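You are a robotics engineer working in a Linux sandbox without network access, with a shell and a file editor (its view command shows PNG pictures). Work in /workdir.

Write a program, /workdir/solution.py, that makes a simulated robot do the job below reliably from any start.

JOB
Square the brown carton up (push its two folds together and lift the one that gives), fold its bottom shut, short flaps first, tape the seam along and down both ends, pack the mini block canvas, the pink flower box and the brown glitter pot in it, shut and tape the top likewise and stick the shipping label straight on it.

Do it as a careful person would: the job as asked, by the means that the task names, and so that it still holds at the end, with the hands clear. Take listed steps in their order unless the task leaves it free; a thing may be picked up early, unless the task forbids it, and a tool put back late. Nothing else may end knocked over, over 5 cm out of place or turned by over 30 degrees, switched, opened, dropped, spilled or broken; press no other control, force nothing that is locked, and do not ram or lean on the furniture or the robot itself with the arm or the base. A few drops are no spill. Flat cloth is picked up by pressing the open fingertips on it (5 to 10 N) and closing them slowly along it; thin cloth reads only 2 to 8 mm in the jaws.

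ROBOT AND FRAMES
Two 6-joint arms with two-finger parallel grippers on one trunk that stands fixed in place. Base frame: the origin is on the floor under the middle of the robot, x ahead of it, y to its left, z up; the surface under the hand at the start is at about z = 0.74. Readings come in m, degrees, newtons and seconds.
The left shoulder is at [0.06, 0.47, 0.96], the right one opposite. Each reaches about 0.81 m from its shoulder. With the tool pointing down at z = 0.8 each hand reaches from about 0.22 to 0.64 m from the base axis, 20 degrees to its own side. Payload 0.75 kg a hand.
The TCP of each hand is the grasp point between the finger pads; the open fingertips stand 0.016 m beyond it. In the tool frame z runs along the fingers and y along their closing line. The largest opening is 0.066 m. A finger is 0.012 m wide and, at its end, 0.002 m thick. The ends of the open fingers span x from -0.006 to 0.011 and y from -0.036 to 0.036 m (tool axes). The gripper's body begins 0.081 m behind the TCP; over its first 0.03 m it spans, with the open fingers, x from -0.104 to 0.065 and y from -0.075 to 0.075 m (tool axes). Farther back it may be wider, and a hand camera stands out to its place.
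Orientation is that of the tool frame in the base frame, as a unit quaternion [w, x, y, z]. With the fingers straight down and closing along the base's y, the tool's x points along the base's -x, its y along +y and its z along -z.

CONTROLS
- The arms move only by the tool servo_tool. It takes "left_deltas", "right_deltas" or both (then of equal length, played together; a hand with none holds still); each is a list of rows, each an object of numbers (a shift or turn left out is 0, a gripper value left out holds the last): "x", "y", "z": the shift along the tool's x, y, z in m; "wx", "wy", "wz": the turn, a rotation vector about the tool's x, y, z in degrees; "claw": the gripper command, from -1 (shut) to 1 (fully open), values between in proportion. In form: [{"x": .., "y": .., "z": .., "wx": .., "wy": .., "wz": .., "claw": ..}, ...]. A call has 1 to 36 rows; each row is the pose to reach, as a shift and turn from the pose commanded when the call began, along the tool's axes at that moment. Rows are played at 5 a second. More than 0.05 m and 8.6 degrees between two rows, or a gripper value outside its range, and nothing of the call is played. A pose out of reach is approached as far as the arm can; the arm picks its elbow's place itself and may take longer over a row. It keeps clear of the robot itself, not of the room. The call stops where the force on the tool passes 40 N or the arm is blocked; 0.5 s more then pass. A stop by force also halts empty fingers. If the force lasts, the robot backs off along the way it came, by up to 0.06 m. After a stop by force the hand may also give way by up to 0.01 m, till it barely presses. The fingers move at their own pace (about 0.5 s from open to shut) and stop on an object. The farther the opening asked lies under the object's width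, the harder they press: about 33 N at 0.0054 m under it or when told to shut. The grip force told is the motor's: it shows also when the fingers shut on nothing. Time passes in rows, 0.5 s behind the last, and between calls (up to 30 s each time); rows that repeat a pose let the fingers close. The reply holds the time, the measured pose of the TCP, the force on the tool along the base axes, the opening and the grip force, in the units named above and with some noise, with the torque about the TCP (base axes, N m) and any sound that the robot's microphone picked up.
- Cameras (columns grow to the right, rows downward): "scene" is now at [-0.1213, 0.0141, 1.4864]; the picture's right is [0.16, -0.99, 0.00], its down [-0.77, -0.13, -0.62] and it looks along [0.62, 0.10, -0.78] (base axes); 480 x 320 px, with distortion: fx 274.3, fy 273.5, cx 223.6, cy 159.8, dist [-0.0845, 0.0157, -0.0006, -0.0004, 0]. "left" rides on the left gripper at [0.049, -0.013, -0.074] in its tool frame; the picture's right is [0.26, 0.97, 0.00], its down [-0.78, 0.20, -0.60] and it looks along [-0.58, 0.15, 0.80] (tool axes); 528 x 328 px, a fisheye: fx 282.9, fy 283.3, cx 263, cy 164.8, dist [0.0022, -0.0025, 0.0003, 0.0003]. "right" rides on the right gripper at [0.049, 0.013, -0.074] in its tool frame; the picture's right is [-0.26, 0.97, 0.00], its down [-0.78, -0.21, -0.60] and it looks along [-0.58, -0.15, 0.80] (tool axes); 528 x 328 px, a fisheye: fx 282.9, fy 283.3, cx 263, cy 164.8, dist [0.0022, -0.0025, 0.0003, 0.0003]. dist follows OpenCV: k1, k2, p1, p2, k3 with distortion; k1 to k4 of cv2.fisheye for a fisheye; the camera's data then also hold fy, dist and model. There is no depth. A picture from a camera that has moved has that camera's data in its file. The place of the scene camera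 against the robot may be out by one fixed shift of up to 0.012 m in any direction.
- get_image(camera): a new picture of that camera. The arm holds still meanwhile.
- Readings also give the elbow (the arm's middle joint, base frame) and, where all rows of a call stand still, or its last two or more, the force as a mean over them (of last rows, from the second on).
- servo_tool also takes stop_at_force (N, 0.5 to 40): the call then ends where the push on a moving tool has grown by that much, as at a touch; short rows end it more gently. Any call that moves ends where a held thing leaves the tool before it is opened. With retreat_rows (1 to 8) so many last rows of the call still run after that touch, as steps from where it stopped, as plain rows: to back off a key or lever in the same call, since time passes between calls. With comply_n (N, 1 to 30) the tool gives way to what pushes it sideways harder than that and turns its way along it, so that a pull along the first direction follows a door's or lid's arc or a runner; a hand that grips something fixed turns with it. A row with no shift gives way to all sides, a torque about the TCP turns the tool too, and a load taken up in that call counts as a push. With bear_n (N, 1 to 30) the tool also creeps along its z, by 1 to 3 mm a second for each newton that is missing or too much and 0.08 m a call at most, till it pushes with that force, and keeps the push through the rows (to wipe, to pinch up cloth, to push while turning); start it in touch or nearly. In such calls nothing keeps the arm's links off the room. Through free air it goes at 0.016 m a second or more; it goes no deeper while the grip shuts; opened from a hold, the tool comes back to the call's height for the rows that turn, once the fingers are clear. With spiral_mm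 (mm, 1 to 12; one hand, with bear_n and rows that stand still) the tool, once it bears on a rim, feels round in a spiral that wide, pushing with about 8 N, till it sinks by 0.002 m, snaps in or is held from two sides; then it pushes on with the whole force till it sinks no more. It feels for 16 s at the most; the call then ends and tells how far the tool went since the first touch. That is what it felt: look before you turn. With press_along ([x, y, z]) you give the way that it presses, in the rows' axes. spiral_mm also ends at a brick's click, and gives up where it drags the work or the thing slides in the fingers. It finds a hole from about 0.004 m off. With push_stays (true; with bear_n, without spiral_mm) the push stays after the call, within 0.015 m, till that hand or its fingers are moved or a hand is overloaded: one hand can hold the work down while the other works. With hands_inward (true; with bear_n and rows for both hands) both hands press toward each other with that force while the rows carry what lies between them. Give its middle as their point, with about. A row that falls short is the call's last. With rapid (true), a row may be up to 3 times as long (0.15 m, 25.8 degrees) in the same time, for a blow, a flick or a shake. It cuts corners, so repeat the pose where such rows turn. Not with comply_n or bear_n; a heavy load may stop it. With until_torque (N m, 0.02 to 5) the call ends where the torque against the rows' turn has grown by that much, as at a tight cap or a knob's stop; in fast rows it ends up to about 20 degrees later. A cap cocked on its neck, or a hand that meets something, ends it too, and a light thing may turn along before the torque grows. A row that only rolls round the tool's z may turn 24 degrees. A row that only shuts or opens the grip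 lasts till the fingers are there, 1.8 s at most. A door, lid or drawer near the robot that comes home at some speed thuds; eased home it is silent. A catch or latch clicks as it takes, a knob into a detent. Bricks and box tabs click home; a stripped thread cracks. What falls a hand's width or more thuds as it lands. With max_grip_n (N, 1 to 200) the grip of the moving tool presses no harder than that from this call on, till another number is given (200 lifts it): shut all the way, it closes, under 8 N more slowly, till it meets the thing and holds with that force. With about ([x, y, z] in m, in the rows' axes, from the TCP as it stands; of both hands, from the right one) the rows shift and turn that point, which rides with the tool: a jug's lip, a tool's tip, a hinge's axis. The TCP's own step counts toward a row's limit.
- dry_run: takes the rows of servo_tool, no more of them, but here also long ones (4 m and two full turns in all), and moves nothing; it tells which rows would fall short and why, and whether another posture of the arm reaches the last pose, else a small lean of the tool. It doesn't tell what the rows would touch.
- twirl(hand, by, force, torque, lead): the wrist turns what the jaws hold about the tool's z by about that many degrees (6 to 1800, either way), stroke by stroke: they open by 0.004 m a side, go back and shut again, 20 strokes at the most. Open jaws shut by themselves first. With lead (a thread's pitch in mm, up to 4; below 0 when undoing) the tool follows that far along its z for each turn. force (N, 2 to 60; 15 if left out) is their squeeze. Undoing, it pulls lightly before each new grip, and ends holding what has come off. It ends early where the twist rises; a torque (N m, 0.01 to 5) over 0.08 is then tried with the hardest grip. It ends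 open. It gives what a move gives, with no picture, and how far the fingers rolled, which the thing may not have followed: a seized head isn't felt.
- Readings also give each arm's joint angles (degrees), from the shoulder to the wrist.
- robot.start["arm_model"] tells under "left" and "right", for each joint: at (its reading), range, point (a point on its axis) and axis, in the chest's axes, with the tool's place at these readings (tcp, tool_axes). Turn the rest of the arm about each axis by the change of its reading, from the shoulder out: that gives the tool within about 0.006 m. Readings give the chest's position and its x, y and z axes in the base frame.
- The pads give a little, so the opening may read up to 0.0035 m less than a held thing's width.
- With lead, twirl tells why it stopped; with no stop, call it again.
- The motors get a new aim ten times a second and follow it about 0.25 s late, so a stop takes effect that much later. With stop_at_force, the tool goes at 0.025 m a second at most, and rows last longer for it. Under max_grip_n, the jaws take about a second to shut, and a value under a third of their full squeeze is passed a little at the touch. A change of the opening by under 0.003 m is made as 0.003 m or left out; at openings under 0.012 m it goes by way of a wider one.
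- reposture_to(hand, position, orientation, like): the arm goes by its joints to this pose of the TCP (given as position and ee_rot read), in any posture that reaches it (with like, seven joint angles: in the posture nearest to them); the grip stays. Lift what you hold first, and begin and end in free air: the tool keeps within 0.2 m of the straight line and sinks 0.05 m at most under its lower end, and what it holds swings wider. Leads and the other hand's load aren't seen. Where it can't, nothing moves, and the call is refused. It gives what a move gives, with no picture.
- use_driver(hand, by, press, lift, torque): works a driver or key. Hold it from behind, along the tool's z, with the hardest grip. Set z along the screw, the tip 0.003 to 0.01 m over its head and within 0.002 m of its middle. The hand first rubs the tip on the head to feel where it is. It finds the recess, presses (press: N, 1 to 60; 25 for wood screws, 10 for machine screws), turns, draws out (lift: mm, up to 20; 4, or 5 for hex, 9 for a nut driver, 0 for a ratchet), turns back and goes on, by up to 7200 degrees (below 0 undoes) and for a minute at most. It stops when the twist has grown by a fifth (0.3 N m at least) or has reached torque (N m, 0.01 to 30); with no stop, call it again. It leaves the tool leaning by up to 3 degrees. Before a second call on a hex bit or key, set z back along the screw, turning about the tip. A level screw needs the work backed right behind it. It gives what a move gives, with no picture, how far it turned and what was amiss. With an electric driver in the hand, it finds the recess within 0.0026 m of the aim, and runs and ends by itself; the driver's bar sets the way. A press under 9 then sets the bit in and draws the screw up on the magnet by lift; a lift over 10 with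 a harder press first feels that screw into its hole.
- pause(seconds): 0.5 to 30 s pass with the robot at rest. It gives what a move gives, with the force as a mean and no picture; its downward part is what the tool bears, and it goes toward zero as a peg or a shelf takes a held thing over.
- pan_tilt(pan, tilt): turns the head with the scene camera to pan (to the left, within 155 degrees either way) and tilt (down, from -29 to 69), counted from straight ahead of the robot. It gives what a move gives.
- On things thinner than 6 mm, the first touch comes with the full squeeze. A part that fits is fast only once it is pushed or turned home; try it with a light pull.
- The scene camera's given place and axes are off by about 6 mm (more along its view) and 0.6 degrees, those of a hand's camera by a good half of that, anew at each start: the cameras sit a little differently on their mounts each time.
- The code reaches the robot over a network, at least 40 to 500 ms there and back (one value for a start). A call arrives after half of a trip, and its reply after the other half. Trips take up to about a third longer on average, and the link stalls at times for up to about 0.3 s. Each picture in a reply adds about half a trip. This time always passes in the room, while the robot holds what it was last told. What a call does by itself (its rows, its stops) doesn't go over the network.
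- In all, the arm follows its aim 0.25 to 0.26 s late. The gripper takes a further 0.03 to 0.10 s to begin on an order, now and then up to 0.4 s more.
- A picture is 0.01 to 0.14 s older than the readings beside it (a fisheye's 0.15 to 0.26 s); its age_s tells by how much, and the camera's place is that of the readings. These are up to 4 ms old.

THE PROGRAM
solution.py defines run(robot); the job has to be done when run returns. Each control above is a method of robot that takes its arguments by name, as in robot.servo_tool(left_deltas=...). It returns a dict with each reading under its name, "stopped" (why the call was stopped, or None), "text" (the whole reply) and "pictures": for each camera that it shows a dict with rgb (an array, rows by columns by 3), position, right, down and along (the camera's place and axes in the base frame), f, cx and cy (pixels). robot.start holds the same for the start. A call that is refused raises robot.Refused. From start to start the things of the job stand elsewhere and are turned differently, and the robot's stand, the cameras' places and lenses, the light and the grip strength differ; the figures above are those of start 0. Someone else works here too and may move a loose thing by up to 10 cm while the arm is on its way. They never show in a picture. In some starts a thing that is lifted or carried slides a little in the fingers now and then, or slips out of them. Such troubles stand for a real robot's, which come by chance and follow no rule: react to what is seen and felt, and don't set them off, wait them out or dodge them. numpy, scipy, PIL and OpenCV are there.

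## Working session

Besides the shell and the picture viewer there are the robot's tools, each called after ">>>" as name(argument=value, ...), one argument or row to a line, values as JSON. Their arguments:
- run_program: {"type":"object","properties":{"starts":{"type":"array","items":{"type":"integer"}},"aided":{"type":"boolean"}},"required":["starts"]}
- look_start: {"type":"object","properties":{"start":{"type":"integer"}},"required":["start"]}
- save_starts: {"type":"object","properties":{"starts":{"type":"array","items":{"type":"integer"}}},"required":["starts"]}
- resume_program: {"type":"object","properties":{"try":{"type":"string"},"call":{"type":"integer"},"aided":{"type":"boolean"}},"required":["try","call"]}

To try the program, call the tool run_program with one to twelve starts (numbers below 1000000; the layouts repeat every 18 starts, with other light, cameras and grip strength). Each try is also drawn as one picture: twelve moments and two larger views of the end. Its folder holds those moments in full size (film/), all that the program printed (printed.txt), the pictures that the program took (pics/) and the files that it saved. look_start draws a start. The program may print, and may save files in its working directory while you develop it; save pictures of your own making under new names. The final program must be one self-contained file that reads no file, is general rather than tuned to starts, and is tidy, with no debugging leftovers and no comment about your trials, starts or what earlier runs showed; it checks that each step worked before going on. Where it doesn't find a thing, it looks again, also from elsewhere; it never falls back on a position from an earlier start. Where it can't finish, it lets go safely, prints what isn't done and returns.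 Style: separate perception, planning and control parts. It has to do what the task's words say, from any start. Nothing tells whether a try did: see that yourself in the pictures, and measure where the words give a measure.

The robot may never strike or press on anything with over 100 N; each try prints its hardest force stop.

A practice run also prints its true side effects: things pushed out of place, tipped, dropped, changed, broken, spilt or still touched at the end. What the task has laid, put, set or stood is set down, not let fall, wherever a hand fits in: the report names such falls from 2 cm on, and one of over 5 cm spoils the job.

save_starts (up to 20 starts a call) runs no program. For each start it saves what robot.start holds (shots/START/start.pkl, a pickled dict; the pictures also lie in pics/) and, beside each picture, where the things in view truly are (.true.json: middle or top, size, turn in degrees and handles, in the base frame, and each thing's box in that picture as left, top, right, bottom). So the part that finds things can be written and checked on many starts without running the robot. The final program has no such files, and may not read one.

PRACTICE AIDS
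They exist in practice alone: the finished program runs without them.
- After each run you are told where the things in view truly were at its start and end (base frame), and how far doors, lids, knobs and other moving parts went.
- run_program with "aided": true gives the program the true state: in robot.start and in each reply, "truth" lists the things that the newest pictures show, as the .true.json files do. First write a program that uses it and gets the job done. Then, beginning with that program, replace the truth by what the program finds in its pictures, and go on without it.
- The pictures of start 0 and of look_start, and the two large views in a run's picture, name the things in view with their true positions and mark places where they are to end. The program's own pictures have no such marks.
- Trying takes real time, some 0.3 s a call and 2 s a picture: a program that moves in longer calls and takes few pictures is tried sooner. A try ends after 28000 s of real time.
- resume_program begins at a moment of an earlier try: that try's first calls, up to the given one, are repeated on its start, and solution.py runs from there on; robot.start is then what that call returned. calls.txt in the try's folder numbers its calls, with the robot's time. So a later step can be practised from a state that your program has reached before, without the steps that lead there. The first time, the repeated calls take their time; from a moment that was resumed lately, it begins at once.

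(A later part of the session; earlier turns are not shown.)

```bash
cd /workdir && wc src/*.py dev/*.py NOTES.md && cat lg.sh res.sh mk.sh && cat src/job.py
```

```text
   263   1366   9913 src/base.py
   181   1181   9791 src/bot.py
   483   2267  22837 src/job.py
   162   1063   8079 src/route.py
   294   1996  15211 src/sight.py
   257   1414  10721 src/things.py
   418   3037  22688 src/ways.py
     1      2   1547 dev/_state.py
    32    111   2427 dev/collect.py
   123    600   7960 dev/dbg.py
     2      4     50 dev/x.py
     8     24    514 dev/x2.py
    54   1868  10775 NOTES.md
  2278  14933 122513 total
#!/bin/bash
# lg.sh runfolder [from-step] : short log
awk -v f="${2:-look_round}" '$0 ~ "^== "f {p=1} p' /workdir/runs/$1/log.txt | grep -v "^   \[leg" | grep -v "held thing left" | awk '/^   see/ && !/MISS/ {match($0,/err\[[^]]*\]/); e=substr($0,RSTART+4,RLENGTH-5); n=split(e,a," "); m=0; for(i=1;i<=2;i++){v=a[i]<0?-a[i]:a[i]; if(v>m)m=v}; if(m<6)next} {print}' | cut -c1-${3:-150}
#!/bin/bash
# res.sh runfolder step devfile : builds solution.py to go on from that step of that run; prints the call number
cd /workdir; python3 - "$1" "$2" <<'P'
import sys,pickle,zlib,base64
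raw=open(f'runs/{sys.argv[1]}/state_{sys.argv[2]}.pkl','rb').read(); n=pickle.loads(raw)['n']
open('dev/_state.py','w').write(f'BASE={n}; BLOB={base64.b64encode(zlib.compress(raw))!r}\n'); print('call',n)
P
./mk.sh dev/dbg.py dev/_state.py ${3:-dev/x.py}
#!/bin/bash
# mk.sh [dev files] : src/*.py (+ dev files) -> solution.py
cd /workdir; : > solution.py; first=1
for f in src/base.py src/things.py src/sight.py src/route.py src/ways.py src/bot.py src/job.py "$@"; do
  [ -f $f ] || continue; [ $first = 1 ] || printf '\n\n' >> solution.py; first=0; cat $f >> solution.py; done; python3 -m py_compile solution.py
# ======================================================================================
# The job
# ======================================================================================

# Where each hand's camera looks at the flat carton from, and how the hand is rolled, to show the errors of all joints.
CALIBRATION_EYES = {
    "right": [((0.27, -0.40, 1.03), 60), ((0.25, -0.32, 0.98), -60), ((0.24, -0.16, 0.99), 60), ((0.48, -0.21, 1.0), 30),
              ((0.45, -0.15, 1.04), -30), ((0.33, -0.25, 1.1), 0), ((0.42, -0.45, 0.98), 0), ((0.46, -0.45, 0.93), -60)],
    "left": [((0.32, 0.15, 0.99), -60), ((0.39, 0.09, 1.06), -60), ((0.23, 0.04, 1.0), -60), ((0.24, 0.01, 1.03), 60),
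             ((0.34, 0.05, 1.0), 0), ((0.51, 0.10, 0.99), 30), ((0.42, 0.10, 0.95), -30), ((0.30, 0.10, 1.12), 90)]}
MIDDLE = vec(0.48, -0.15, TABLE)


def moved(old, new):
    """By how much a thing's place has changed, with a degree counted as a millimetre."""
    return max(apart(old.p, new.p), abs(wrap(new.yaw - old.yaw)) / 1000)


class Worker:
    """Looks for things, and takes the hands along plans."""

    def __init__(self, robot):
        self.bot = Bot(robot)
        self.planner = Planner(self.bot.arms)
        self.table, self.head, self.things = {}, np.zeros(6), {}

    @property
    def carton(self):
        return self.things[CARTON]

    def note(self, name, thing):
        self.things[name] = thing
        self.planner.things[name] = thing.blocks()
        return thing

    def shot(self, camera):
        view = self.bot.picture(camera)
        return Shot(view.moved(self.head) if camera == "scene" else view.on_arm(self.bot.arms[camera]), self.table[camera])

    def spot(self, name, shot, span=0.12, turn=24):
        """The thing if the shot shows it, else None."""
        thing, score = locate(shot, self.things[name], span, turn)
        return self.note(name, thing) if score > 0.3 else None

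    def find(self, name, span=0.12, turn=24):
        """Looks for a thing with the head, then with the hands out of the way, then with the hands' cameras."""
        if self.spot(name, self.shot("scene"), span, turn):
            return self.things[name]
        self.park()
        if self.spot(name, self.shot("scene"), max(span, 0.3), 90):
            return self.things[name]
        for hand, x in itertools.product(HANDS, (0.3, 0.45)):
            pose = looking(hand, vec(x, 0.3 * SIDE[hand] - 0.1, 1.12), at_height(self.things[name].p, TABLE))
            if hand in self.table and self.planner.worth([leg(**{hand: pose})]) > 0:
                self.go(hand, [pose])
                found = self.spot(name, self.shot(hand), 0.25, 90)
                self.park(hand)
                if found:
                    return found
        raise Trouble(f"the {name} is nowhere to be seen")

    def sure(self, thing, rival):
        """How far the head's picture shows a thing rather than its rival."""
        return favours(self.shot("scene"), thing, rival)

    def recognise(self, *cartons):
        """Looks which of these the carton is like now."""
        shot = self.shot("scene")
        self.note(CARTON, max((locate(shot, carton, 0.12, 24) for carton in cartons), key=lambda found: found[1])[0])

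    def back_off(self, hand, *offsets):
        """Shifts a hand as far as it reaches."""
        with contextlib.suppress(Trouble):
            self.bot.shift(hand, *offsets, step=0.015)

    def let_go(self):
        """Takes the hands off whatever they touch, and parks them."""
        for hand in HANDS:
            if self.planner.clearance(hand, [self.bot.posture(hand)], OPEN) < 0.015:
                back = -self.bot.aim(hand).R[:, 2] * 0.03
                self.back_off(hand, back + Z * 0.005, back + Z * 0.06)
        self.park()

    def go(self, hand, poses):
        """Takes the hand round all things to the first of the poses, in a posture that suits the others too."""
        bot, planner = self.bot, self.planner
        end, gap = planner.track(hand, poses, bot.posture(hand)).joints[0], poses[0].gap
        other = planner.body(OTHER[hand], bot.posture(OTHER[hand]), OPEN)
        for _ in range(3):
            why = bot.travel(hand, planner.route(hand, bot.posture(hand), end, OPEN if gap is None else gap, other), gap)
            if not why and np.abs(bot.readings(hand) + bot.arms[hand].offset - end).max() < 8:
                return
            bot.resync(hand)
            if not bot.now["stopped"] and planner.clearance(hand, [bot.posture(hand), end], OPEN) > 0.06:
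                bot.swing_to(hand, end)
        raise Trouble(f"the {hand} hand does not get to {np.round(poses[0].p, 2)}")

    def park(self, *hands):
        for hand in hands or HANDS:
            if np.linalg.norm(self.bot.aim(hand).p - HOME[hand].p) > 0.01:
                self.go(hand, [HOME[hand]])

    def approach(self, plan):
        for hand, poses in joined(plan).items():
            self.go(hand, poses)

    def follow(self, plan, lenient=False):
        """Takes the hands through the legs of a plan; if lenient, also when something springs out of the fingers."""
        for ways, pace in plan:
            why = self.bot.move(**ways, **pace, lenient=lenient)
            if why:
                raise Trouble(f"a hand was stopped ({why})")

    def choose(self, options, make, ignore=()):
        """The plan for the best of the options."""
        value, arguments = self.planner.best(options, make, ignore)
        if value < -0.5:
            raise Trouble("the hands have no room or no reach for it")
        return arguments

    def begin(self, name, make):
        """Brings the hands to the start of the plan make(thing), and returns the plan once the thing is still there."""
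        thing = self.find(name)
        for _ in range(4):
            plan = make(thing)
            self.approach(plan)
            old, thing = thing, self.find(name)
            if moved(old, thing) < 0.012:
                return make(thing)
        raise Trouble(f"the {name} keeps moving")


class Job(Worker):
    """The steps of the job; each ends with a check that it has worked."""

    def __init__(self, robot):
        super().__init__(robot)
        self.slip = self.gun_home = None

    def look_round(self):
        """Finds the things on the table, and how the arms and the cameras are off."""
        self.bot.call("pan_tilt", pan=-10, tilt=48)
        self.planner.things["unseen"] = [Block.spanning((0.62, -1, 0), (1, 1, 1.0)), Block.spanning((0, -1, 0), (1, 1, 0.84))]
        self.park()
        self.table["scene"] = table_colour([self.bot.picture("scene")])
        self.things = {CARTON: Flat(MIDDLE, 90), GUN: Gun.lying(MIDDLE - Y * 0.33, 0),
                       LABEL: Label(at_height(MIDDLE + Y * 0.3, Label.FED), 0), LEAFLET: Leaflet(MIDDLE + X * 0.18, 0)}
        self.things.update({name: Item(MIDDLE + Y * 0.25, 0, name) for name in ITEMS})
        self.spot(LEAFLET, self.shot("scene"), 0.22, 32)
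        self.calibrate()
        shot = self.shot("scene")
        self.spot(LEAFLET, shot)
        for name in (GUN, LABEL) + ITEMS:
            if not self.spot(name, shot, 0.3, 90 if name in ITEMS else 60):
                self.find(name, 0.4, 90)
        del self.planner.things["unseen"]

    def calibrate(self):
        for _ in range(3):
            flat, views = self.find(CARTON, 0.26, 60), {hand: [] for hand in HANDS}
            for hand, eyes in CALIBRATION_EYES.items():
                for eye, roll in eyes:
                    pose = looking(hand, vec(*eye), flat.p, roll)
                    if self.planner.worth([leg(**{hand: pose})], ("unseen",)) > 0:
                        self.go(hand, [pose])
                        views[hand].append(self.bot.picture(hand))
                self.park(hand)
                self.table[hand] = table_colour(views[hand])
            scene = Shot(self.bot.picture("scene"), self.table["scene"])
            if moved(flat, self.find(CARTON)) < 0.005:
                arms, head, fit = calibrate(flat, scene, {hand: [Shot(v, self.table[hand]) for v in views[hand]] for hand in HANDS})
                if fit > 0.55:
                    self.bot.arms.update(arms)
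                    self.head = head
                    return
        raise Trouble("the cameras' pictures do not agree")

    def make_room(self):
        """Moves items that are in the way, and slides the flat carton to where both hands get at its folds."""
        for _ in range(6):
            flat = self.find(CARTON)
            by, blocking = clearing(self.planner, flat, [self.find(name, turn=90) for name in ITEMS])
            if blocking:
                self.move_item("left", max(blocking, key=lambda name: self.things[name].p[1]), OUT_OF_THE_WAY)
            elif np.linalg.norm(by) > 0.012:
                self.drag_carton(flat.nudged((*by[:2], 0)), TABLE + Flat.HIGH)
            else:
                return
            self.park()

    def drag_carton(self, goal, top):
        def make(carton, lean):
            return dragging(carton, top, goal, lean)

        lean, = self.choose([(lean / 100, lean) for lean in (0, 6, 12)], lambda lean: make(self.carton, lean), (CARTON, "table"))
        self.follow(self.begin(CARTON, lambda carton: make(carton, lean))[1:])
        self.note(CARTON, goal)

    def take_item(self, hand, name, how_for):
        """Grips an item; how_for(item) tells how, and that is returned."""
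        for _ in range(4):
            old = self.find(name, turn=90)
            how = how_for(old)
            self.approach(picking(hand, old, *how))
            item = self.spot(name, self.shot(hand), 0.035, 12)
            if item and moved(old, item) < 0.02:
                plan = picking(hand, item, *how)
                self.follow(plan[1:])
                self.bot.grip(hand, 0.0, 7, 8)
                if abs(self.bot.gap(hand) + 0.002 - item.size[1]) < 0.007:
                    return how
                self.release(hand)
            self.park(hand)
        raise Trouble(f"the {hand} hand gets no hold of the {name}")

    def release(self, hand, rise=0.07):
        self.bot.grip(hand, OPEN, 3)
        self.bot.shift(hand, Z * rise, step=0.02)

    def move_item(self, hand, name, places):
        goals = []

        def how_for(item):
            value, (goal, *how) = moving(self.planner, hand, item, places)
            if value < -0.5:
                raise Trouble(f"the {hand} hand has no room or no reach for the {name}")
            goals.append(goal)
            return how

        how = self.take_item(hand, name, how_for)
        for ways, pace in carrying(hand, self.things[name], goals[-1], *how):
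            if self.bot.move(**ways, **pace):
                break
        else:
            self.note(name, goals[-1])
        self.release(hand)

    def square(self):
        """Squares the carton up."""
        flat = self.find(CARTON)
        options = [(abs(spot) * 3 + k / 10, spot, SQUARING_GOAL + by)
                   for spot in (0, 0.02, -0.02, 0.035, -0.035) for k, by in enumerate((ZERO, Y * 0.015, -X * 0.015))]
        how = self.choose(options, lambda *how: squaring(flat, *how), ("table", CARTON))
        plan = self.begin(CARTON, lambda flat: squaring(flat, *how))
        self.follow(plan[:1])
        lifts = [self.feel_table(hand, plan[1].ways[hand][0]) for hand in HANDS]
        flat = self.carton
        plan = squaring(flat, *how, lifts)
        self.follow(plan[2:5])
        ajar = Carton.resting(flat.at((Flat.FOLD - (LENGTH + WIDTH * cos(30)) / 2, 0, 0)), flat.yaw, "back", 30)
        if self.sure(ajar, tilted(flat, 12)) < 0:
            self.follow(plan[3:4] + plan[1:2])
            raise Trouble("the right fold does not give")
        self.follow(plan[5:])
        self.note(CARTON, Carton.resting(how[1] - Y * (LENGTH / 2 + 0.005), 90, "back", 88))
        self.park()
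        self.recognise(*(Carton.resting(self.carton.p, 90, "back", angle) for angle in (55, 65, 75, 85)))

    def feel_table(self, hand, pose):
        """How much higher than reckoned the table is for a hand that should just touch it in this pose."""
        self.follow([leg(**{hand: shifted(pose, Z * 0.01)}, step=0.012, hold=2)])
        force = self.bot.now[hand + "_ft_force"][2]
        for z in np.arange(0.006, -0.012, -0.002):
            self.follow([leg(**{hand: shifted(pose, Z * z)}, hold=1)])
            rise = self.bot.now[hand + "_ft_force"][2] - max(force, 3)
            if rise > 7:
                return max(self.bot.where(hand).p[2] - pose.p[2], z + rise / 4500)
        raise Trouble(f"the {hand} hand does not feel the table")

    def shift_carton(self, up):
        """Lifts the carton by its ends and sets it down in a good place, with that side up.

        If the hands cannot turn it over from where it is, they only bring it to a better place.
        """
        carton = self.find(CARTON)
        value, (goal, *how) = best_hug(self.planner, carton, up)
        if value < 0 and up != carton.up and apart(carton.p, goal.p) > 0.04:
            if carton.up in ("top", "bottom"):
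                return self.shift_carton(carton.up)
            self.drag_carton(Carton.resting(goal.p + X * 0.015, 92, carton.up, carton.angle, carton.flaps), 2 * carton.p[2] - TABLE)
            return self.park()
        if value < -0.5:
            raise Trouble("the hands have no room or no reach to lift the carton")
        plan = self.begin(CARTON, lambda carton: hugging(carton, goal, *how))
        try:
            self.follow(plan)
            self.note(CARTON, goal)
        finally:
            self.let_go()
            self.recognise(goal, carton._replace(angle=90))

    def turn_up(self, up):
        for _ in range(5):
            if self.carton.up != up:
                self.shift_carton(NEXT_UP[self.carton.up])
        if self.carton.up != up:
            raise Trouble("the carton does not turn over")

    def straighten(self, make):
        """Moves the carton to a better place if the hands do not reach all of the plan make(carton)."""
        if self.planner.worth(make(self.find(CARTON)), None) < 0.2:
            self.shift_carton(self.carton.up)

    def fold_short_flaps(self):
        self.straighten(lambda carton: folding_short(carton) + folding_long(carton))
        self.follow(self.begin(CARTON, folding_short), lenient=True)
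        self.note(CARTON, self.carton.folded("short", 75))
        self.park("left")
        for side in (-1, 1):
            plan = self.begin(CARTON, lambda carton: creasing(carton, side))
            self.follow(plan[1:-1], lenient=True)
            pinched = self.bot.now["right_finger_force"] > 1
            self.follow(plan[-1:], lenient=True)
            if not pinched:
                raise Trouble("a short flap is not folded in")
        self.note(CARTON, self.carton.folded("short", 95))

    def fold_long_flaps(self):
        self.follow(self.begin(CARTON, folding_long)[1:], lenient=True)
        self.note(CARTON, self.carton.folded("long", 48))
        self.park()
        carton = self.find(CARTON)
        if self.sure(carton, carton.folded("long", 0)) < 0:
            self.note(CARTON, carton.folded("long", 0))
            raise Trouble("the long flaps are not folded in")

    def hold_shut(self):
        self.follow(self.begin(CARTON, pressing_shut))
        if self.bot.where("left").p[2] - self.bot.aim("left").p[2] > 0.01:
            raise Trouble("the long flaps do not go down")
        self.note(CARTON, self.carton.folded("long", 90))

    def carry_gun(self, slip):
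        """Takes note of how the gun has slipped in the right hand, or with None that it has left it."""
        self.slip = slip
        if slip is None:
            self.bot.bear("right")
            self.planner.load["right"] = np.zeros((0, 3))
        else:
            held = Gun.held(*slip)
            self.bot.bear("right", Gun.WEIGHT, held.at(Gun.CENTRE), held.at(Gun.ROLLER))
            self.planner.load["right"] = np.vstack([block.points(0.03) for block in held.blocks()])
            self.planner.things.pop(GUN, None)

    def look_at_gun(self):
        """Looks how the gun lies in the hand, and tells whether it can be worked with."""
        self.carry_gun(gun_slip(self.shot("scene"), self.bot.where("right"), self.slip))
        return self.slip[1] < 8

    def take_gun(self):
        for _ in range(5):
            old = self.find(GUN, turn=60)
            self.approach(taking_gun(old))
            gun = self.spot(GUN, self.shot("right"), 0.035, 12)
            if gun and moved(old, gun) < 0.02:
                self.gun_home = self.gun_home or gun
                self.follow(taking_gun(gun)[1:])
                self.bot.grip("right", 0.0, 4)
                self.carry_gun(np.zeros(3))
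                if not self.bot.shift("right", Z * 0.035, step=0.012, hold=1) and self.look_at_gun() and self.slip[0] < 0.008:
                    return
                self.lay_gun(gun)
            self.park("right")
        raise Trouble("the right hand gets no hold of the tape gun")

    def lay_gun(self, place):
        if self.bot.gap("right") > 0.01:
            self.approach(laying_down(place, *self.slip))
            self.look_at_gun()
            plan = laying_down(place, *self.slip)
            self.follow(plan[:2])
            self.carry_gun(None)
            self.follow(plan[2:], lenient=True)
            self.note(GUN, place)
        self.carry_gun(None)
        self.note(GUN, self.things[GUN])
        self.bot.grip("right", 0.053, 3)
        self.back_off("right", Z * 0.1)

    def put_gun_back(self):
        """Lays the gun where it lay; while the carton has yet to be turned over, no nearer to it than leaves room for that."""
        aside = np.clip(self.gun_home.p[1] + 0.5, 0, 0.08) if self.carton.up == "bottom" else 0.0
        place = self.gun_home.nudged((0, -aside, 0))
        for _ in range(3):
            if self.slip is not None:
                self.lay_gun(place)
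            self.park("right")
            gun = self.find(GUN, turn=60)
            if apart(gun.p, place.p) < 0.03 and abs(wrap(gun.yaw - place.yaw)) < 18:
                return
            self.take_gun()
        raise Trouble("the tape gun is not back in its place")

    def roll(self, places, step=0.006):
        """Takes the gun's roller through places; returns what was heard meanwhile."""
        self.bot.listen()
        self.follow([leg(right=[rolling(self.carton, Gun.held(*self.slip), *place) for place in places], step=step, turn=4, hold=2)])
        return self.bot.listen()

    def lay_tape(self):
        """Rolls tape up the right end, along the seam and down the left end, while the left hand holds the carton."""
        self.find(CARTON, 0.04, 8)
        self.approach(taping(self.carton, Gun.held(*self.slip)))
        self.roll(TAPE_WAY["come"], 0.015)
        if not self.look_at_gun():
            raise Trouble("the tape gun has slipped in the hand")
        self.roll(TAPE_WAY["touch"])
        self.roll(TAPE_WAY["climb"])
        self.bot.shift("left", Z * 0.03, step=0.01)
        self.follow([leg(left=holding_corner(self.carton, 0.03))])
        self.roll(TAPE_WAY["cross"])
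        self.look_at_gun()
        self.follow([leg(left=[holding_corner(self.carton, 0), holding_corner(self.carton, 0, 14 if self.carton.up == "top" else 10)], step=0.008, hold=2)])
        self.roll(TAPE_WAY["round"])
        if not any("snap" in self.roll(places) for places in [TAPE_WAY["descend"]] + [[place] for place in TAPE_WAY["cut"]]):
            raise Trouble("the tape is not cut")
        self.roll(TAPE_WAY["leave"], 0.015)
        self.back_off("left", Z * 0.025 + self.carton.along * 0.02)
        self.park("left")

    def is_taped(self):
        """Whether the flaps stay shut, and tape shows all along the seam and on both ends."""
        carton, across = self.find(CARTON), np.cross(self.carton.along, Z)
        shot = self.shot("scene")
        found = [taped(shot, np.array([carton.at(s, 0, LID) for s in np.linspace(-0.1, 0.1, 11)]), across)]
        for hand in HANDS:
            options = [(abs(far - 0.14) + abs(high - 0.06), far, high) for far in (0.14, 0.11, 0.17) for high in (0.06, 0.1, 0.14)]
            self.approach(at_tails(carton, hand, *self.choose(options, lambda *how: at_tails(carton, hand, *how))))
            tail = np.array([carton.at(SIDE[hand] * END, 0, LID - z) for z in np.arange(0.012, 0.08, 0.006)])
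            found.append(taped(self.shot(hand), tail, across))
            self.park(hand)
        self.found = found
        return found[0].min() > 0.2 and min(found[1][:5].min(), found[2][:5].min()) > 0.2

    def tape(self):
        self.straighten(sealing)
        self.hold_shut()
        self.take_gun()
        self.lay_tape()
        self.put_gun_back()
        if not self.is_taped():
            raise Trouble("the tape is not all on")

    def pack(self, name):
        for other in ITEMS:
            if other != name and other in self.planner.things and nearness(self.find(other, turn=90).blocks(), RELAY_ROOM) < 0:
                self.move_item("left", other, OUT_OF_THE_WAY)
        self.move_item("left", name, relays(self.planner, self.things[name]))
        self.park("left")
        carton = self.find(CARTON)
        self.take_item("right", name, lambda item: (15 - item.yaw if item.round else 180 * round((15 - item.yaw) / 180), STOWING_LEAN))
        self.planner.things.pop(name)
        plan, start = stowing(carton, self.things[name]), self.bot.aim("right")
        self.follow([leg(right=shifted(start, Z * 0.04), step=0.012),
                     leg(right=start._replace(p=at_height(start.p, plan[0].ways["right"][0].p[2])))] + plan[:-1])
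        self.bot.grip("right", OPEN, 4)
        self.follow(plan[-1:])
        self.note(name, self.things[name]._replace(p=carton.at(-0.004, 0, BEDS[name][1] - LID), yaw=carton.yaw))
        self.spot(name, self.shot("right"), 0.06, 24)
        self.planner.things.pop(name)
        self.park("right")

    def take_label(self):
        plan = self.begin(LABEL, taking_label)
        self.follow(plan[1:3])
        self.bot.grip("left", 0.0, 4)
        self.follow(plan[3:], lenient=True)
        self.shot("left")
        if locate(self.shot("scene"), self.things[LABEL], 0.02, 8)[1] > 0.3:
            raise Trouble("the label is still on its feeder")

    def stick_label(self):
        self.follow(self.begin(CARTON, lambda carton: labelling(label_on(carton))), lenient=True)
        self.park()
        carton = self.find(CARTON)
        self.note(LABEL, label_on(carton))
        label = self.spot(LABEL, self.shot("scene"), 0.04, 20)
        if not label or abs(wrap(label.yaw - carton.yaw)) > 6:
            raise Trouble("the label is not seen straight on the carton")


def run(robot):
    job = Job(robot)
```

```bash
cd /workdir && cat src/ways.py
```

```text
# ======================================================================================
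# Planning: the ways of the hands for each step
# ======================================================================================

OPEN_TIP, SHUT_TIP = (0.002, 0, 0.016), (0.002, 0, 0.014)


def dragging(thing, top, goal, lean):
    """The right hand presses on top of the flat or lying carton and slides it along the table."""
    def pose(place, z, force=0.0):
        push = force * (0.3 * unit(goal.p - thing.p) - Z)
        return tip_at(at_height(place.p, top + z), tool(place.yaw - 80, lean), OPEN_TIP, OPEN, push)

    return [leg(right=pose(thing, 0.06)), leg(right=[pose(thing, 0.005), pose(thing, -0.004, 5)], step=0.012),
            leg(right=pose(goal, -0.004, 5), step=0.01, hold=1), leg(right=[pose(goal, 0.01), pose(goal, 0.1)], step=0.02)]


FOLD_GAPS = {"left": 0.005, "right": 0.0155}


def at_fold(hand, fold, yaw, inward, z, lean=30, gap=None):
    """The hand's front fingertip that far from the left fold and at that height; its rear one is lower."""
    side, gap = SIDE[hand], gap or FOLD_GAPS[hand]
    R = rot(Z, yaw - 90) @ rot(X, -side * lean) @ tool(0)
    return tip_at(at_height(fold - heading(yaw) * inward, TABLE + z), R, (0.002, -side * (gap / 2 + 0.002), 0.014), gap)


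def opening(flat, spot, goal, lifts=(0.0, 0.0), squeeze=19.0):
    """The hands squeeze the folds at spot along them and raise the right one, and then ease it back.

    Meanwhile they bring the middle of the left fold to goal and turn the carton to face the robot.
    """
    start, end = flat.at((Flat.FOLD, spot, 0)), goal - X * spot
    span = 2 * Flat.FOLD

    def at(hand, inward, z, t=0.0, lean=30, push=(0.0, 0.0)):
        yaw = flat.yaw + (90 - flat.yaw) * t
        pose = at_fold(hand, start + (end - start) * t, yaw, inward, z + lifts[HANDS.index(hand)], lean)
        return pose._replace(push=Z * push[1] - heading(yaw) * push[0])

    def raising(*angles):
        left, right = [], []
        for angle in angles:
            t, p = ramp(angle, 30, 80), vec(LENGTH + WIDTH * cos(angle), WIDTH * sin(angle))
            push = unit(p) * np.interp(angle, (0, 35, 90), (squeeze, squeeze * 0.85, 7))
            z = np.interp(angle, (12, 20, 30, 80, 95), (0.0035, 0.010, 0.019, 0.019, 0.014))
            left.append(at("left", 0.001, z, t, np.interp(angle, (55, 85), (30, 42)), (push[0], 0)))
            right.append(at("right", p[0] - 0.001, max(0.0085, BOARD + p[1] - 0.006 * t), t, 30, -push))
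        return leg(left, right, step=0.006 if angles[-1] < 20 else 0.012, hold=2)

    return [leg(at("left", -0.012, 0.06), at("right", span + 0.012, 0.06)),
            leg(at("left", -0.009, 0.0045), at("right", span + 0.009, 0.00975), step=0.012, hold=2),
            leg(at("left", 0.001, 0.0035), at("right", span - 0.001, 0.0085), step=0.003),
            raising(0, 0, 4, 8, 12), raising(20, 25, 30), raising(*range(35, 86, 5))]


def overbending(fold, yaw, start):
    """The right hand, with one finger on top of the tube and one on its wall, bends it from the angle start to well beyond square.

    Until it is square, the left hand keeps its left fold in place.
    """
    def left(inward, z=0.0):
        return at_fold("left", fold, yaw, inward, 0.014 + z, 42)

    def right(angle, off=0.0):
        top, gap = WIDTH * sin(angle) + 2 * BOARD, 0.038
        wall = LENGTH + ((top - BOARD - gap / 2) * cos(angle) + BOARD) / sin(angle)
        pose = at_fold("right", fold, yaw, wall - gap * cos(30) + off, top + off + np.interp(angle, (90, 105), (0.006, 0)), gap=gap)
        return pose._replace(push=-Z * np.interp(angle, (95, 110, 135), (0, 5, 9)) + heading(yaw) * 2 * ramp(angle, 85, 100))

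    return [leg(left(-0.03, 0.05), right(start, 0.04)), leg(left(-0.012), right(start, 0.012), step=0.015),
            leg(left(0.001), right(start), step=0.006, hold=1),
            leg(right=[right(angle) for angle in np.linspace(start, 102, 8)], step=0.01),
            leg(left=[left(-0.04, 0.04), left(-0.15, 0.2)]),
            leg(right=[right(angle) for angle in range(105, 138, 4)], step=0.01, hold=3),
            leg(right=[right(angle) for angle in range(133, 80, -4)], step=0.008),
            leg(right=[right(81, 0.02), right(81, 0.07)])]


def squaring(flat, spot, goal, *how):
    """The opening of the carton, after which the right hand lets the fold slip between its fingers and overbends it."""
    plan, rest = opening(flat, spot, goal, *how), overbending(goal - X * spot, 90, 85)
    fold = vec(LENGTH + WIDTH * cos(85), WIDTH * sin(85))
    return plan + [leg(right=at_fold("right", goal - X * spot, 90, fold[0], fold[1], gap=0.038), hold=2)] + rest[2:]


NEXT_UP = {"back": "bottom", "bottom": "front", "front": "top"}
# How far beyond and above its middle the carton is held when it is set down with that side up.
GRIPS = {"bottom": (0.035, 0), "front": (0, 0.033), "top": (0.03, 0.04)}


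def hugging(carton, goal, left_pitch, right_pitch, skew=0):
    """The hands take the carton by its end walls, lift it, and set it down as goal, which may be a quarter turn on.

    At the end their fingers lie side by side, pitched down; the right hand's are rolled by skew.
    """
    roll, grip = (0, (0, 0.038)) if goal.up == carton.up else (90, GRIPS[goal.up])
    pitches, skews = {"left": left_pitch, "right": right_pitch}, {"left": 0, "right": skew}
    turn = wrap(goal.yaw - carton.yaw)
    outline = np.vstack(carton.solids()) - carton.p

    def pose(hand, t, lift, off, force=0.0):
        R = rot(Z, turn * t) @ rot(carton.along, roll * t)
        along = R @ carton.along
        centre = at_height(carton.p + (goal.p - carton.p) * t, TABLE + lift - (outline @ R[2]).min())
        back = rot(along, -roll * (1 - t))
        out, down, pitch = along * SIDE[hand], rot(along, skews[hand]) @ back @ -Z, pitches[hand]
        z, x = down * sin(pitch) - out * cos(pitch), down * cos(pitch) + out * sin(pitch)
        p = centre + back @ (np.cross(along, Z) * grip[0] + Z * grip[1]) + out * (END + off)
        return tip_at(p, np.column_stack([x, np.cross(z, x), z]), OPEN_TIP, OPEN, -out * force)

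    held = (-0.004, 7)
    return [both(lambda hand: pose(hand, 0, 0.03, 0.04)), both(lambda hand: pose(hand, 0, 0, 0.02), hold=1),
            both(lambda hand: [pose(hand, 0, 0, 0), pose(hand, 0, 0, *held)], step=0.006, hold=2),
            both(lambda hand: pose(hand, 0, 0.02, *held), step=0.01),
            both(lambda hand: [pose(hand, t, 0.02, *held) for t in np.linspace(0, 1, 10)], step=0.02, turn=5, hold=1),
            both(lambda hand: pose(hand, 1, 0, *held), step=0.006, hold=2),
            both(lambda hand: [pose(hand, 1, 0, 0), pose(hand, 1, 0, 0.02)], step=0.008),
            both(lambda hand: pose(hand, 1, 0.02, 0.035))]


def at_tails(carton, hand, far, high):
    """The hand's camera looks at the end wall on its side."""
    side = SIDE[hand]
    return [leg(**{hand: looking(hand, carton.at(side * (END + far), 0, LID + high), carton.at(side * END, 0, LID - 0.02))})]


def on_flap(out, hinge, angle, radius, off):
    """A point outside a flap that is folded in by angle, and the flap's outward normal."""
    normal = out * cos(angle) + Z * sin(angle)
    return hinge + (Z * cos(angle) - out * sin(angle)) * radius + normal * off, normal


def open_tip(angle):
    return np.interp(angle, (20, 70), (-0.003, 0.0065)), 0, 0.016


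def folding_short(carton):
    """The hands push both short flaps in at once, so that the carton stays where it is."""
    def pose(hand, angle, off=0.002, torque=0.0):
        out, radius = carton.along * SIDE[hand], np.interp(angle, (70, 120), (0.062, 0.04))
        p, normal = on_flap(out, carton.at(SIDE[hand] * (END - BOARD / 2), 0, SHORT_HINGE), angle, radius, off)
        R = tool(bearing(-out), np.interp(angle, (90, 135), (45, 30)))
        return tip_at(p, R, open_tip(angle), OPEN, -normal * torque / radius * min(1, angle / 20))

    return [both(lambda hand: pose(hand, 0, 0.035)),
            both(lambda hand: [pose(hand, a, torque=0.28) for a in range(0, 126, 5)], step=0.01, hold=2),
            both(lambda hand: [pose(hand, a) for a in range(125, 49, -15)], step=0.015),
            both(lambda hand: shifted(pose(hand, 50), carton.along * SIDE[hand] * 0.07 + Z * 0.07))]


def creasing(carton, side):
    """The right hand pinches a short flap against its wall, after which it stays below the long flaps."""
    def pose(gap, z):
        s = END - BOARD / 2 + np.interp(gap, (0.04, OPEN), (0.004, 0.013)) - gap / 2
        return tip_at(carton.at(side * s, 0.01, SHORT_HINGE + z), tool(carton.yaw - 90, 8), (0.002, 0, 0.015), gap)

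    return [leg(right=pose(OPEN, 0.12)), leg(right=pose(OPEN, 0.03)), leg(right=pose(OPEN, -0.03), step=0.01, hold=1),
            leg(right=[pose(gap, -0.03) for gap in np.linspace(0.06, 0.02, 7)]), leg(right=pose(0.011, -0.03), hold=12),
            leg(right=[pose(gap, -0.025) for gap in np.linspace(0.016, OPEN, 6)] + [pose(OPEN, 0.03), pose(OPEN, 0.12)], step=0.02)]


def folding_long(carton):
    """The left hand pushes the far long flap in and the right hand the near one."""
    away = np.cross(carton.along, Z)

    def pose(hand, angle, off=0.002, force=0.0):
        p, normal = on_flap(away * SIDE[hand], carton.at(0.03, SIDE[hand] * (FLANK - BOARD / 2), LONG_HINGE), angle, 0.062, off)
        push = -normal * force * min(1, angle / 20)
        if hand == "right":
            return tip_at(p, tool(carton.yaw - 90, 45), open_tip(angle), OPEN, push)
        return tip_at(p, tool(carton.yaw + 170, 62), SHUT_TIP, 0.0, push)

    return [leg(shifted(pose("left", 0, 0.035), carton.along * 0.09 + Z * 0.04), shifted(pose("right", 0, 0.04), Z * 0.06)),
            both(lambda hand: pose(hand, 0, 0.025)),
            both(lambda hand: [pose(hand, a, force=5) for a in range(0, 86, 5)], step=0.008, hold=2),
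            both(lambda hand: [pose(hand, a) for a in range(80, 29, -10)], step=0.012),
            leg(shifted(pose("left", 30), away * 0.02 + carton.along * 0.05 + Z * 0.08),
                shifted(pose("right", 30), -away * 0.05 - carton.along * 0.1 + Z * 0.08))]


def holding_shut(carton, z, force=0.0):
    """The left hand's open fingers astride the seam."""
    return tip_at(carton.at(0.07, 0, LID + z), tool(carton.yaw + 180, 55), (0.0065, 0, 0.016), OPEN, -Z * force)


def holding_corner(carton, z, force=0.0):
    """The left hand's shut fingers on the far left corner, where the gun can pass them."""
    return tip_at(carton.at(0.065, 0.062, LID + z), tool(carton.yaw + 145, 60), (0.0065, 0, 0.014), 0.0, -Z * force)


def pressing_shut(carton):
    return [leg(left=holding_shut(carton, 0.1)), leg(left=holding_shut(carton, 0.055)),
            leg(left=[holding_shut(carton, 0.02, 5), holding_shut(carton, 0, 13)], step=0.008, hold=2)]


def grasp_of(item, turn, lean, tilt=0.0):
    """The fingers astride an item, leaning along it."""
    yaw = item.yaw + turn
    return Pose(item.p + Z * max(0.0265, item.size[2] - 0.004), rot(heading(yaw), tilt) @ tool(yaw, lean), OPEN)


def before(grasp, back=0.1):
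    """Where the hand's camera has a clear view of what the hand is about to take."""
    return shifted(grasp, grasp.R @ vec(0.025, 0, -back))


def picking(hand, item, *how):
    grasp = grasp_of(item, *how)
    return [leg(**{hand: before(grasp)}), leg(**{hand: shifted(grasp, Z * 0.035)}, hold=1), leg(**{hand: grasp}, step=0.01, hold=1)]


def carrying(hand, item, goal, *how):
    """From the grasp of an item to where it stands as goal."""
    start, end = (grasp_of(place, *how)._replace(gap=None) for place in (item, goal))
    return [leg(**{hand: shifted(start, Z * 0.048)}, step=0.015), leg(**{hand: shifted(end, Z * 0.048)}),
            leg(**{hand: [shifted(end, Z * 0.012), end]}, step=0.012, hold=2)]


STOWING_LEAN = 12
# Each item's tilt across the carton, which sets it beside the middle with the hand in the middle; and the height of its bed.
BEDS = {"mini block canvas": (24, 0.012), "pink flower box": (-14, 0.012), "brown glitter pot": (-5, 0.046)}


def stowing(carton, item):
    """The right hand lowers an item between the standing flaps."""
    tilt, bed = BEDS[item.name]
    R = rot(carton.along, tilt) @ tool(carton.yaw, STOWING_LEAN)
    rise = (grasp_of(item, 0, 0).p - item.p)[2] * cos(tilt) + item.size[1] / 2 * sin(abs(tilt))
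    p = carton.at(-0.004, 0.0875 * R[:, 2] @ np.cross(carton.along, Z), bed + rise - LID)
    above = Pose(at_height(p, carton.p[2] + LEGS + 0.06), R)
    return [leg(right=above, hold=2), leg(right=Pose(p + Z * 0.07, R), step=0.015),
            leg(right=Pose(p + Z * 0.015, R), step=0.01), leg(right=Pose(p, R), step=0.005, hold=2),
            leg(right=above, step=0.015)]


def holding_gun(held, gun):
    """The pose of the hand that has the gun so in its fingers, for the gun to be in that place."""
    R = gun.R @ held.R.T
    return Pose(gun.p - R @ held.p, R)


def taking_gun(gun):
    grasp = holding_gun(Gun.held(), gun)._replace(gap=0.053)
    return [leg(right=before(grasp, 0.12)._replace(gap=OPEN)), leg(right=shifted(grasp, Z * 0.045), hold=1),
            leg(right=grasp, step=0.012, hold=2)]


def rolling(carton, held, s, z, tilt, along=0.0, up=0.0):
    """The gun's roller at s along the seam and z above the lid, its handle raised by tilt, pushing along and up."""
    R = np.column_stack([-carton.along, np.cross(carton.along, np.cross(Z, carton.along)), np.cross(Z, carton.along)]) @ rot(Z, -tilt)
    pose = holding_gun(held, Gun(carton.at(s, 0, LID + z) - R @ Gun.ROLLER, R))
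    return pose._replace(push=carton.along * along + Z * up)


TAIL = -0.064
ROLLED = END + 0.012  # where the roller is when it touches an end wall
TAPE_WAY = {  # arguments for rolling
    "come": [(-0.16, 0.03, 74), (-0.15, -0.053, 76)],
    "touch": [(-ROLLED, -0.053, 76), (-ROLLED, -0.053, 76, 6)],
    "climb": [(-ROLLED, -0.02, 76, 6, 2), (-ROLLED, -0.005, 74, 5, 3), (-ROLLED, 0.022, 72, 0, 3), (-0.108, 0.022, 68, 1),
              (-0.106, 0.012, 68, 1, -7), (-0.05, 0.012, 68, 2, -7)],
    "cross": [(0.02, 0.012, 60, 2, -7), (0.085, 0.012, 50, 2, -6)],
    "round": [(0.108, 0.012, 45, 2, -5), (0.112, 0.013, 45, 2, -1), (0.138, 0.01, 40, 1), (0.135, -0.008, 30)],
    "descend": [(ROLLED, -0.008, 28), (ROLLED, -0.008, 28, -4.5), (ROLLED, -0.008, 28, -4.5), (ROLLED, TAIL, 28, -4.5, -1)],
    "cut": [(ROLLED, TAIL, tilt, -force) for tilt, force in ((36, 5), (42, 6), (48, 7), (52, 8), (56, 9))],
    "leave": [(0.15, -0.05, 45), (0.17, 0.04, 70), (0.05, 0.1, 70), (-0.12, 0.06, 65)]}


def taping(carton, held):
    return [leg(right=[rolling(carton, held, *place) for place in way]) for way in TAPE_WAY.values()]


def sealing(carton):
    """What the hands have to reach while the seam is taped."""
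    return [leg(left=[holding_shut(carton, 0), holding_corner(carton, 0)])] + taping(carton, Gun.held(0.005))


def laying_down(gun, slide, droop, turn):
    """The gun is set down; if its nose has sunk, that touches first and the table raises it."""
    pose = holding_gun(Gun.held(slide, 0, turn), gun)
    rise = 0.2 * sin(max(0.0, droop))
    return [leg(right=shifted(pose, Z * (rise + 0.05))), leg(right=shifted(pose, Z * (rise + 0.015)), step=0.015),
            leg(right=pose, step=0.006, hold=2)]


LABEL_BITE = 0.018


def taking_label(label):
    """The left hand's fingers go above and below the free end of the label, and then draw it off its feeder."""
    def pose(inward, z=0.0, gap=None):
        return tip_at(label.at((inward - Label.HALF[0], 0, z)), tool(label.yaw, 74, 90), SHUT_TIP, gap)

    return [leg(left=pose(-0.05, 0.05, 0.025)), leg(left=pose(-0.02), hold=1), leg(left=pose(LABEL_BITE), step=0.008, hold=2),
            leg(left=[pose(0, 0.005), pose(-0.03, 0.01), pose(-0.09, 0.02), pose(-0.1, 0.1)], step=0.008)]


def label_on(carton):
    """The label in its place, lengthwise on the near long flap."""
    return Label(carton.at(0, -0.03, LID), carton.yaw)


def labelling(label):
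    """The left hand lays the label down, far end first; the right hand holds it while the left one lets go, and wipes it on."""
    def laying(s, z, lean, gap=None):
        return tip_at(label.at((s, 0, z)), tool(label.yaw + 180, lean, 90), SHUT_TIP, gap)

    def above(s, z, force=0.0):
        return tip_at(label.at((s, 0, z)), tool(label.yaw - 30, 26, -30), OPEN_TIP, 0.04, -Z * force)

    def wipe(start, end):
        return [above(start, 0.02), above(start, 0.004), above(start, -0.001, 6), above(end, -0.001, 6)]

    return [leg(laying(0.05, 0.11, 70), above(-0.1, 0.1)),
            leg(left=[laying(0.033, 0.07, 70), laying(0.033, 0.055, 70), laying(0.038, 0.04, 70), laying(0.042, 0.025, 68),
                      laying(0.044, 0.012, 65)], step=0.008, hold=1),
            leg(right=above(-0.045, 0.05)), leg(right=wipe(-0.04, -0.04), step=0.008, hold=1),
            leg(left=[laying(0.044, 0.012, 65, 0.012)] * 3 + [laying(0.075, 0.012, 65), laying(0.12, 0.06, 65)], step=0.008),
            leg(left=laying(0.2, 0.12, 65)),
            leg(right=[above(-0.04, 0.02)] + wipe(-0.02, 0.055) + [above(0.055, 0.02)] + wipe(-0.02, -0.055), step=0.008),
            leg(right=[above(-0.055, 0.02), above(-0.055, 0.1)])]


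# ======================================================================================
# Planning: where the work is done
# ======================================================================================

CARTON, GUN, LABEL, LEAFLET = "brown carton", "tape gun", "shipping label", "leaflet"
ITEMS = tuple(Item.SIZES)
SQUARING_GOAL = vec(0.40, -0.06, TABLE)
# Places for the standing carton about which both hands reach all that they have to: x, y and yaw.
STANDS = list(itertools.product((0.385, 0.4), (-0.195, -0.18, -0.21), (112, 109, 115, 105)))
LYING_PLACES = list(itertools.product((0.42, 0.405), (-0.19, -0.175), (98, 104)))
OUT_OF_THE_WAY = [(apart((x, y), (0.36, 0.14)), vec(x, y, TABLE), yaw) for x in (0.34, 0.38, 0.42, 0.46)
                  for y in np.arange(0.12, 0.34, 0.04) for yaw in (-20, -60)]
RELAY_ROOM = [Block.spanning((0.28, -0.04, TABLE), (0.40, 0.07, 1.0))]
WORK_ROOM = [Block.spanning((0.25, -0.32, TABLE), (0.55, -0.015, 1.0)),
             Block.spanning((-0.14, -0.10, 0), (0.17, 0.10, 0.2)).placed(vec(0.39, -0.18, TABLE), rot(Z, 112))]


def nearness(blocks, others):
    points = np.vstack([block.points(0.02) for block in blocks])
    return min(other.distance(points).min() for other in others)


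def clearing(planner, flat, items):
    """How far to slide the flat carton before it is squared up, and the names of the items that are in the way."""
    fixed = planner.blocks(ignore=("table", "platform", CARTON) + ITEMS)
    best, top = None, -np.inf
    goals = [flat.p] + [vec(x, y, TABLE) for x in (0.39, 0.41, 0.43) for y in np.arange(-0.23, -0.1, 0.02)]
    for goal in sorted(goals, key=lambda p: apart(p, flat.p)):
        by = goal - flat.p
        cost = 0.2 * by.any() + np.linalg.norm(by)
        if 1 - cost <= top:
            break
        swept = [flat.nudged((*by[:2] * t, 0)).blocks()[0] for t in (0.33, 0.67, 1)] if by.any() else []
        if swept and nearness(swept, fixed) < min(0.012, nearness(flat.blocks(), fixed)):
            continue
        for spot in (0, 0.03, -0.03):
            plan = squaring(flat.nudged((*by[:2], 0)), spot, SQUARING_GOAL)
            value = planner.worth(plan, ("table", CARTON) + ITEMS, top + cost) - cost - abs(spot)
            if value <= top:
                continue
            line = planner.track("left", joined(plan)["left"]).joints[::2]
            hand = np.vstack([planner.body("left", q, FOLD_GAPS["left"])[0] for q in line])
            blocking = [item.name for item in items if item.blocks()[0].distance(hand).min() < 0.009
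                        or nearness(item.blocks(), swept + WORK_ROOM) < 0.008]
            if value - 0.3 * len(blocking) > top:
                best, top = (by, blocking), value - 0.3 * len(blocking)
    return best


def places_for(planner, carton, up):
    """Where the carton may be set down with that side up, each with a cost: the less, the better it can be taped there."""
    cartons = [Carton.resting(vec(x, y, 0), yaw, up, 90, carton.flaps) for x, y, yaw in (LYING_PLACES if up == "front" else STANDS)]
    return [(k / 200 + (0 if up == "front" else min(1 - planner.worth(sealing(place), None), 0.6 if up != carton.up else 9)), place)
            for k, place in enumerate(cartons)]


def best_hug(planner, carton, up):
    """How best to set the carton down with that side up: the worth, and the arguments for hugging."""
    lefts = (6, 14) if up == carton.up else (6,)
    rights = [(pitch, skew) for pitch in (10, 13, 16) for skew in (0, -90)[:1 + (up == "front")]]
    options = [(cost + (left + right - 16) / 25, goal, left, right, skew)
               for cost, goal in places_for(planner, carton, up) for left in lefts for right, skew in rights]
    return planner.best(options, lambda *how: hugging(carton, *how), (CARTON,))


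def grasp_options(item, turns=(0, 180)):
    turns = np.arange(0, 360, 30) if item.round else turns
    return [(lean / 150 + abs(tilt) / 25, turn, lean, tilt) for turn in turns for lean in (10, 22, 35) for tilt in (0, 8, -8)]


def moving(planner, hand, item, places):
    """How best to move an item to one of the places (cost, point, yaw): its worth, the item there and the grasp."""
    def plan(goal, *how):
        return picking(hand, item, *how) + carrying(hand, item, goal, *how)

    others = planner.blocks(ignore=("table", "platform", item.name))
    grasps = [(cost + 1 - planner.worth(picking(hand, item, *how), (item.name,)), *how) for cost, *how in grasp_options(item)]
    options = []
    for cost, turn, lean, tilt in sorted(grasps)[:4]:
        for extra, p, yaw in places:
            goal = item._replace(p=p, yaw=yaw - turn)
            room = nearness(goal.blocks(), others)
            if room > 0.01:
                options.append((cost + extra + max(0.0, 0.03 - room) * 20, goal, turn, lean, tilt))
    if not options:
        raise Trouble(f"there is no room to put the {item.name}")
    return planner.best(options, plan, (item.name,))


def relays(planner, item):
    """Places where the left hand can leave an item for the right one: their cost, point and yaw."""
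    places = [(vec(x, y, TABLE), yaw) for x in (0.335, 0.31, 0.36) for y in (0.015, 0.03, 0.0) for yaw in (15, 0)]
    worth = [planner.worth(picking("right", item._replace(p=p, yaw=yaw), 0, STOWING_LEAN), ITEMS) for p, yaw in places]
    return [(1 - value + k / 100, p, yaw) for k, (value, (p, yaw)) in enumerate(zip(worth, places)) if value > 0]
```

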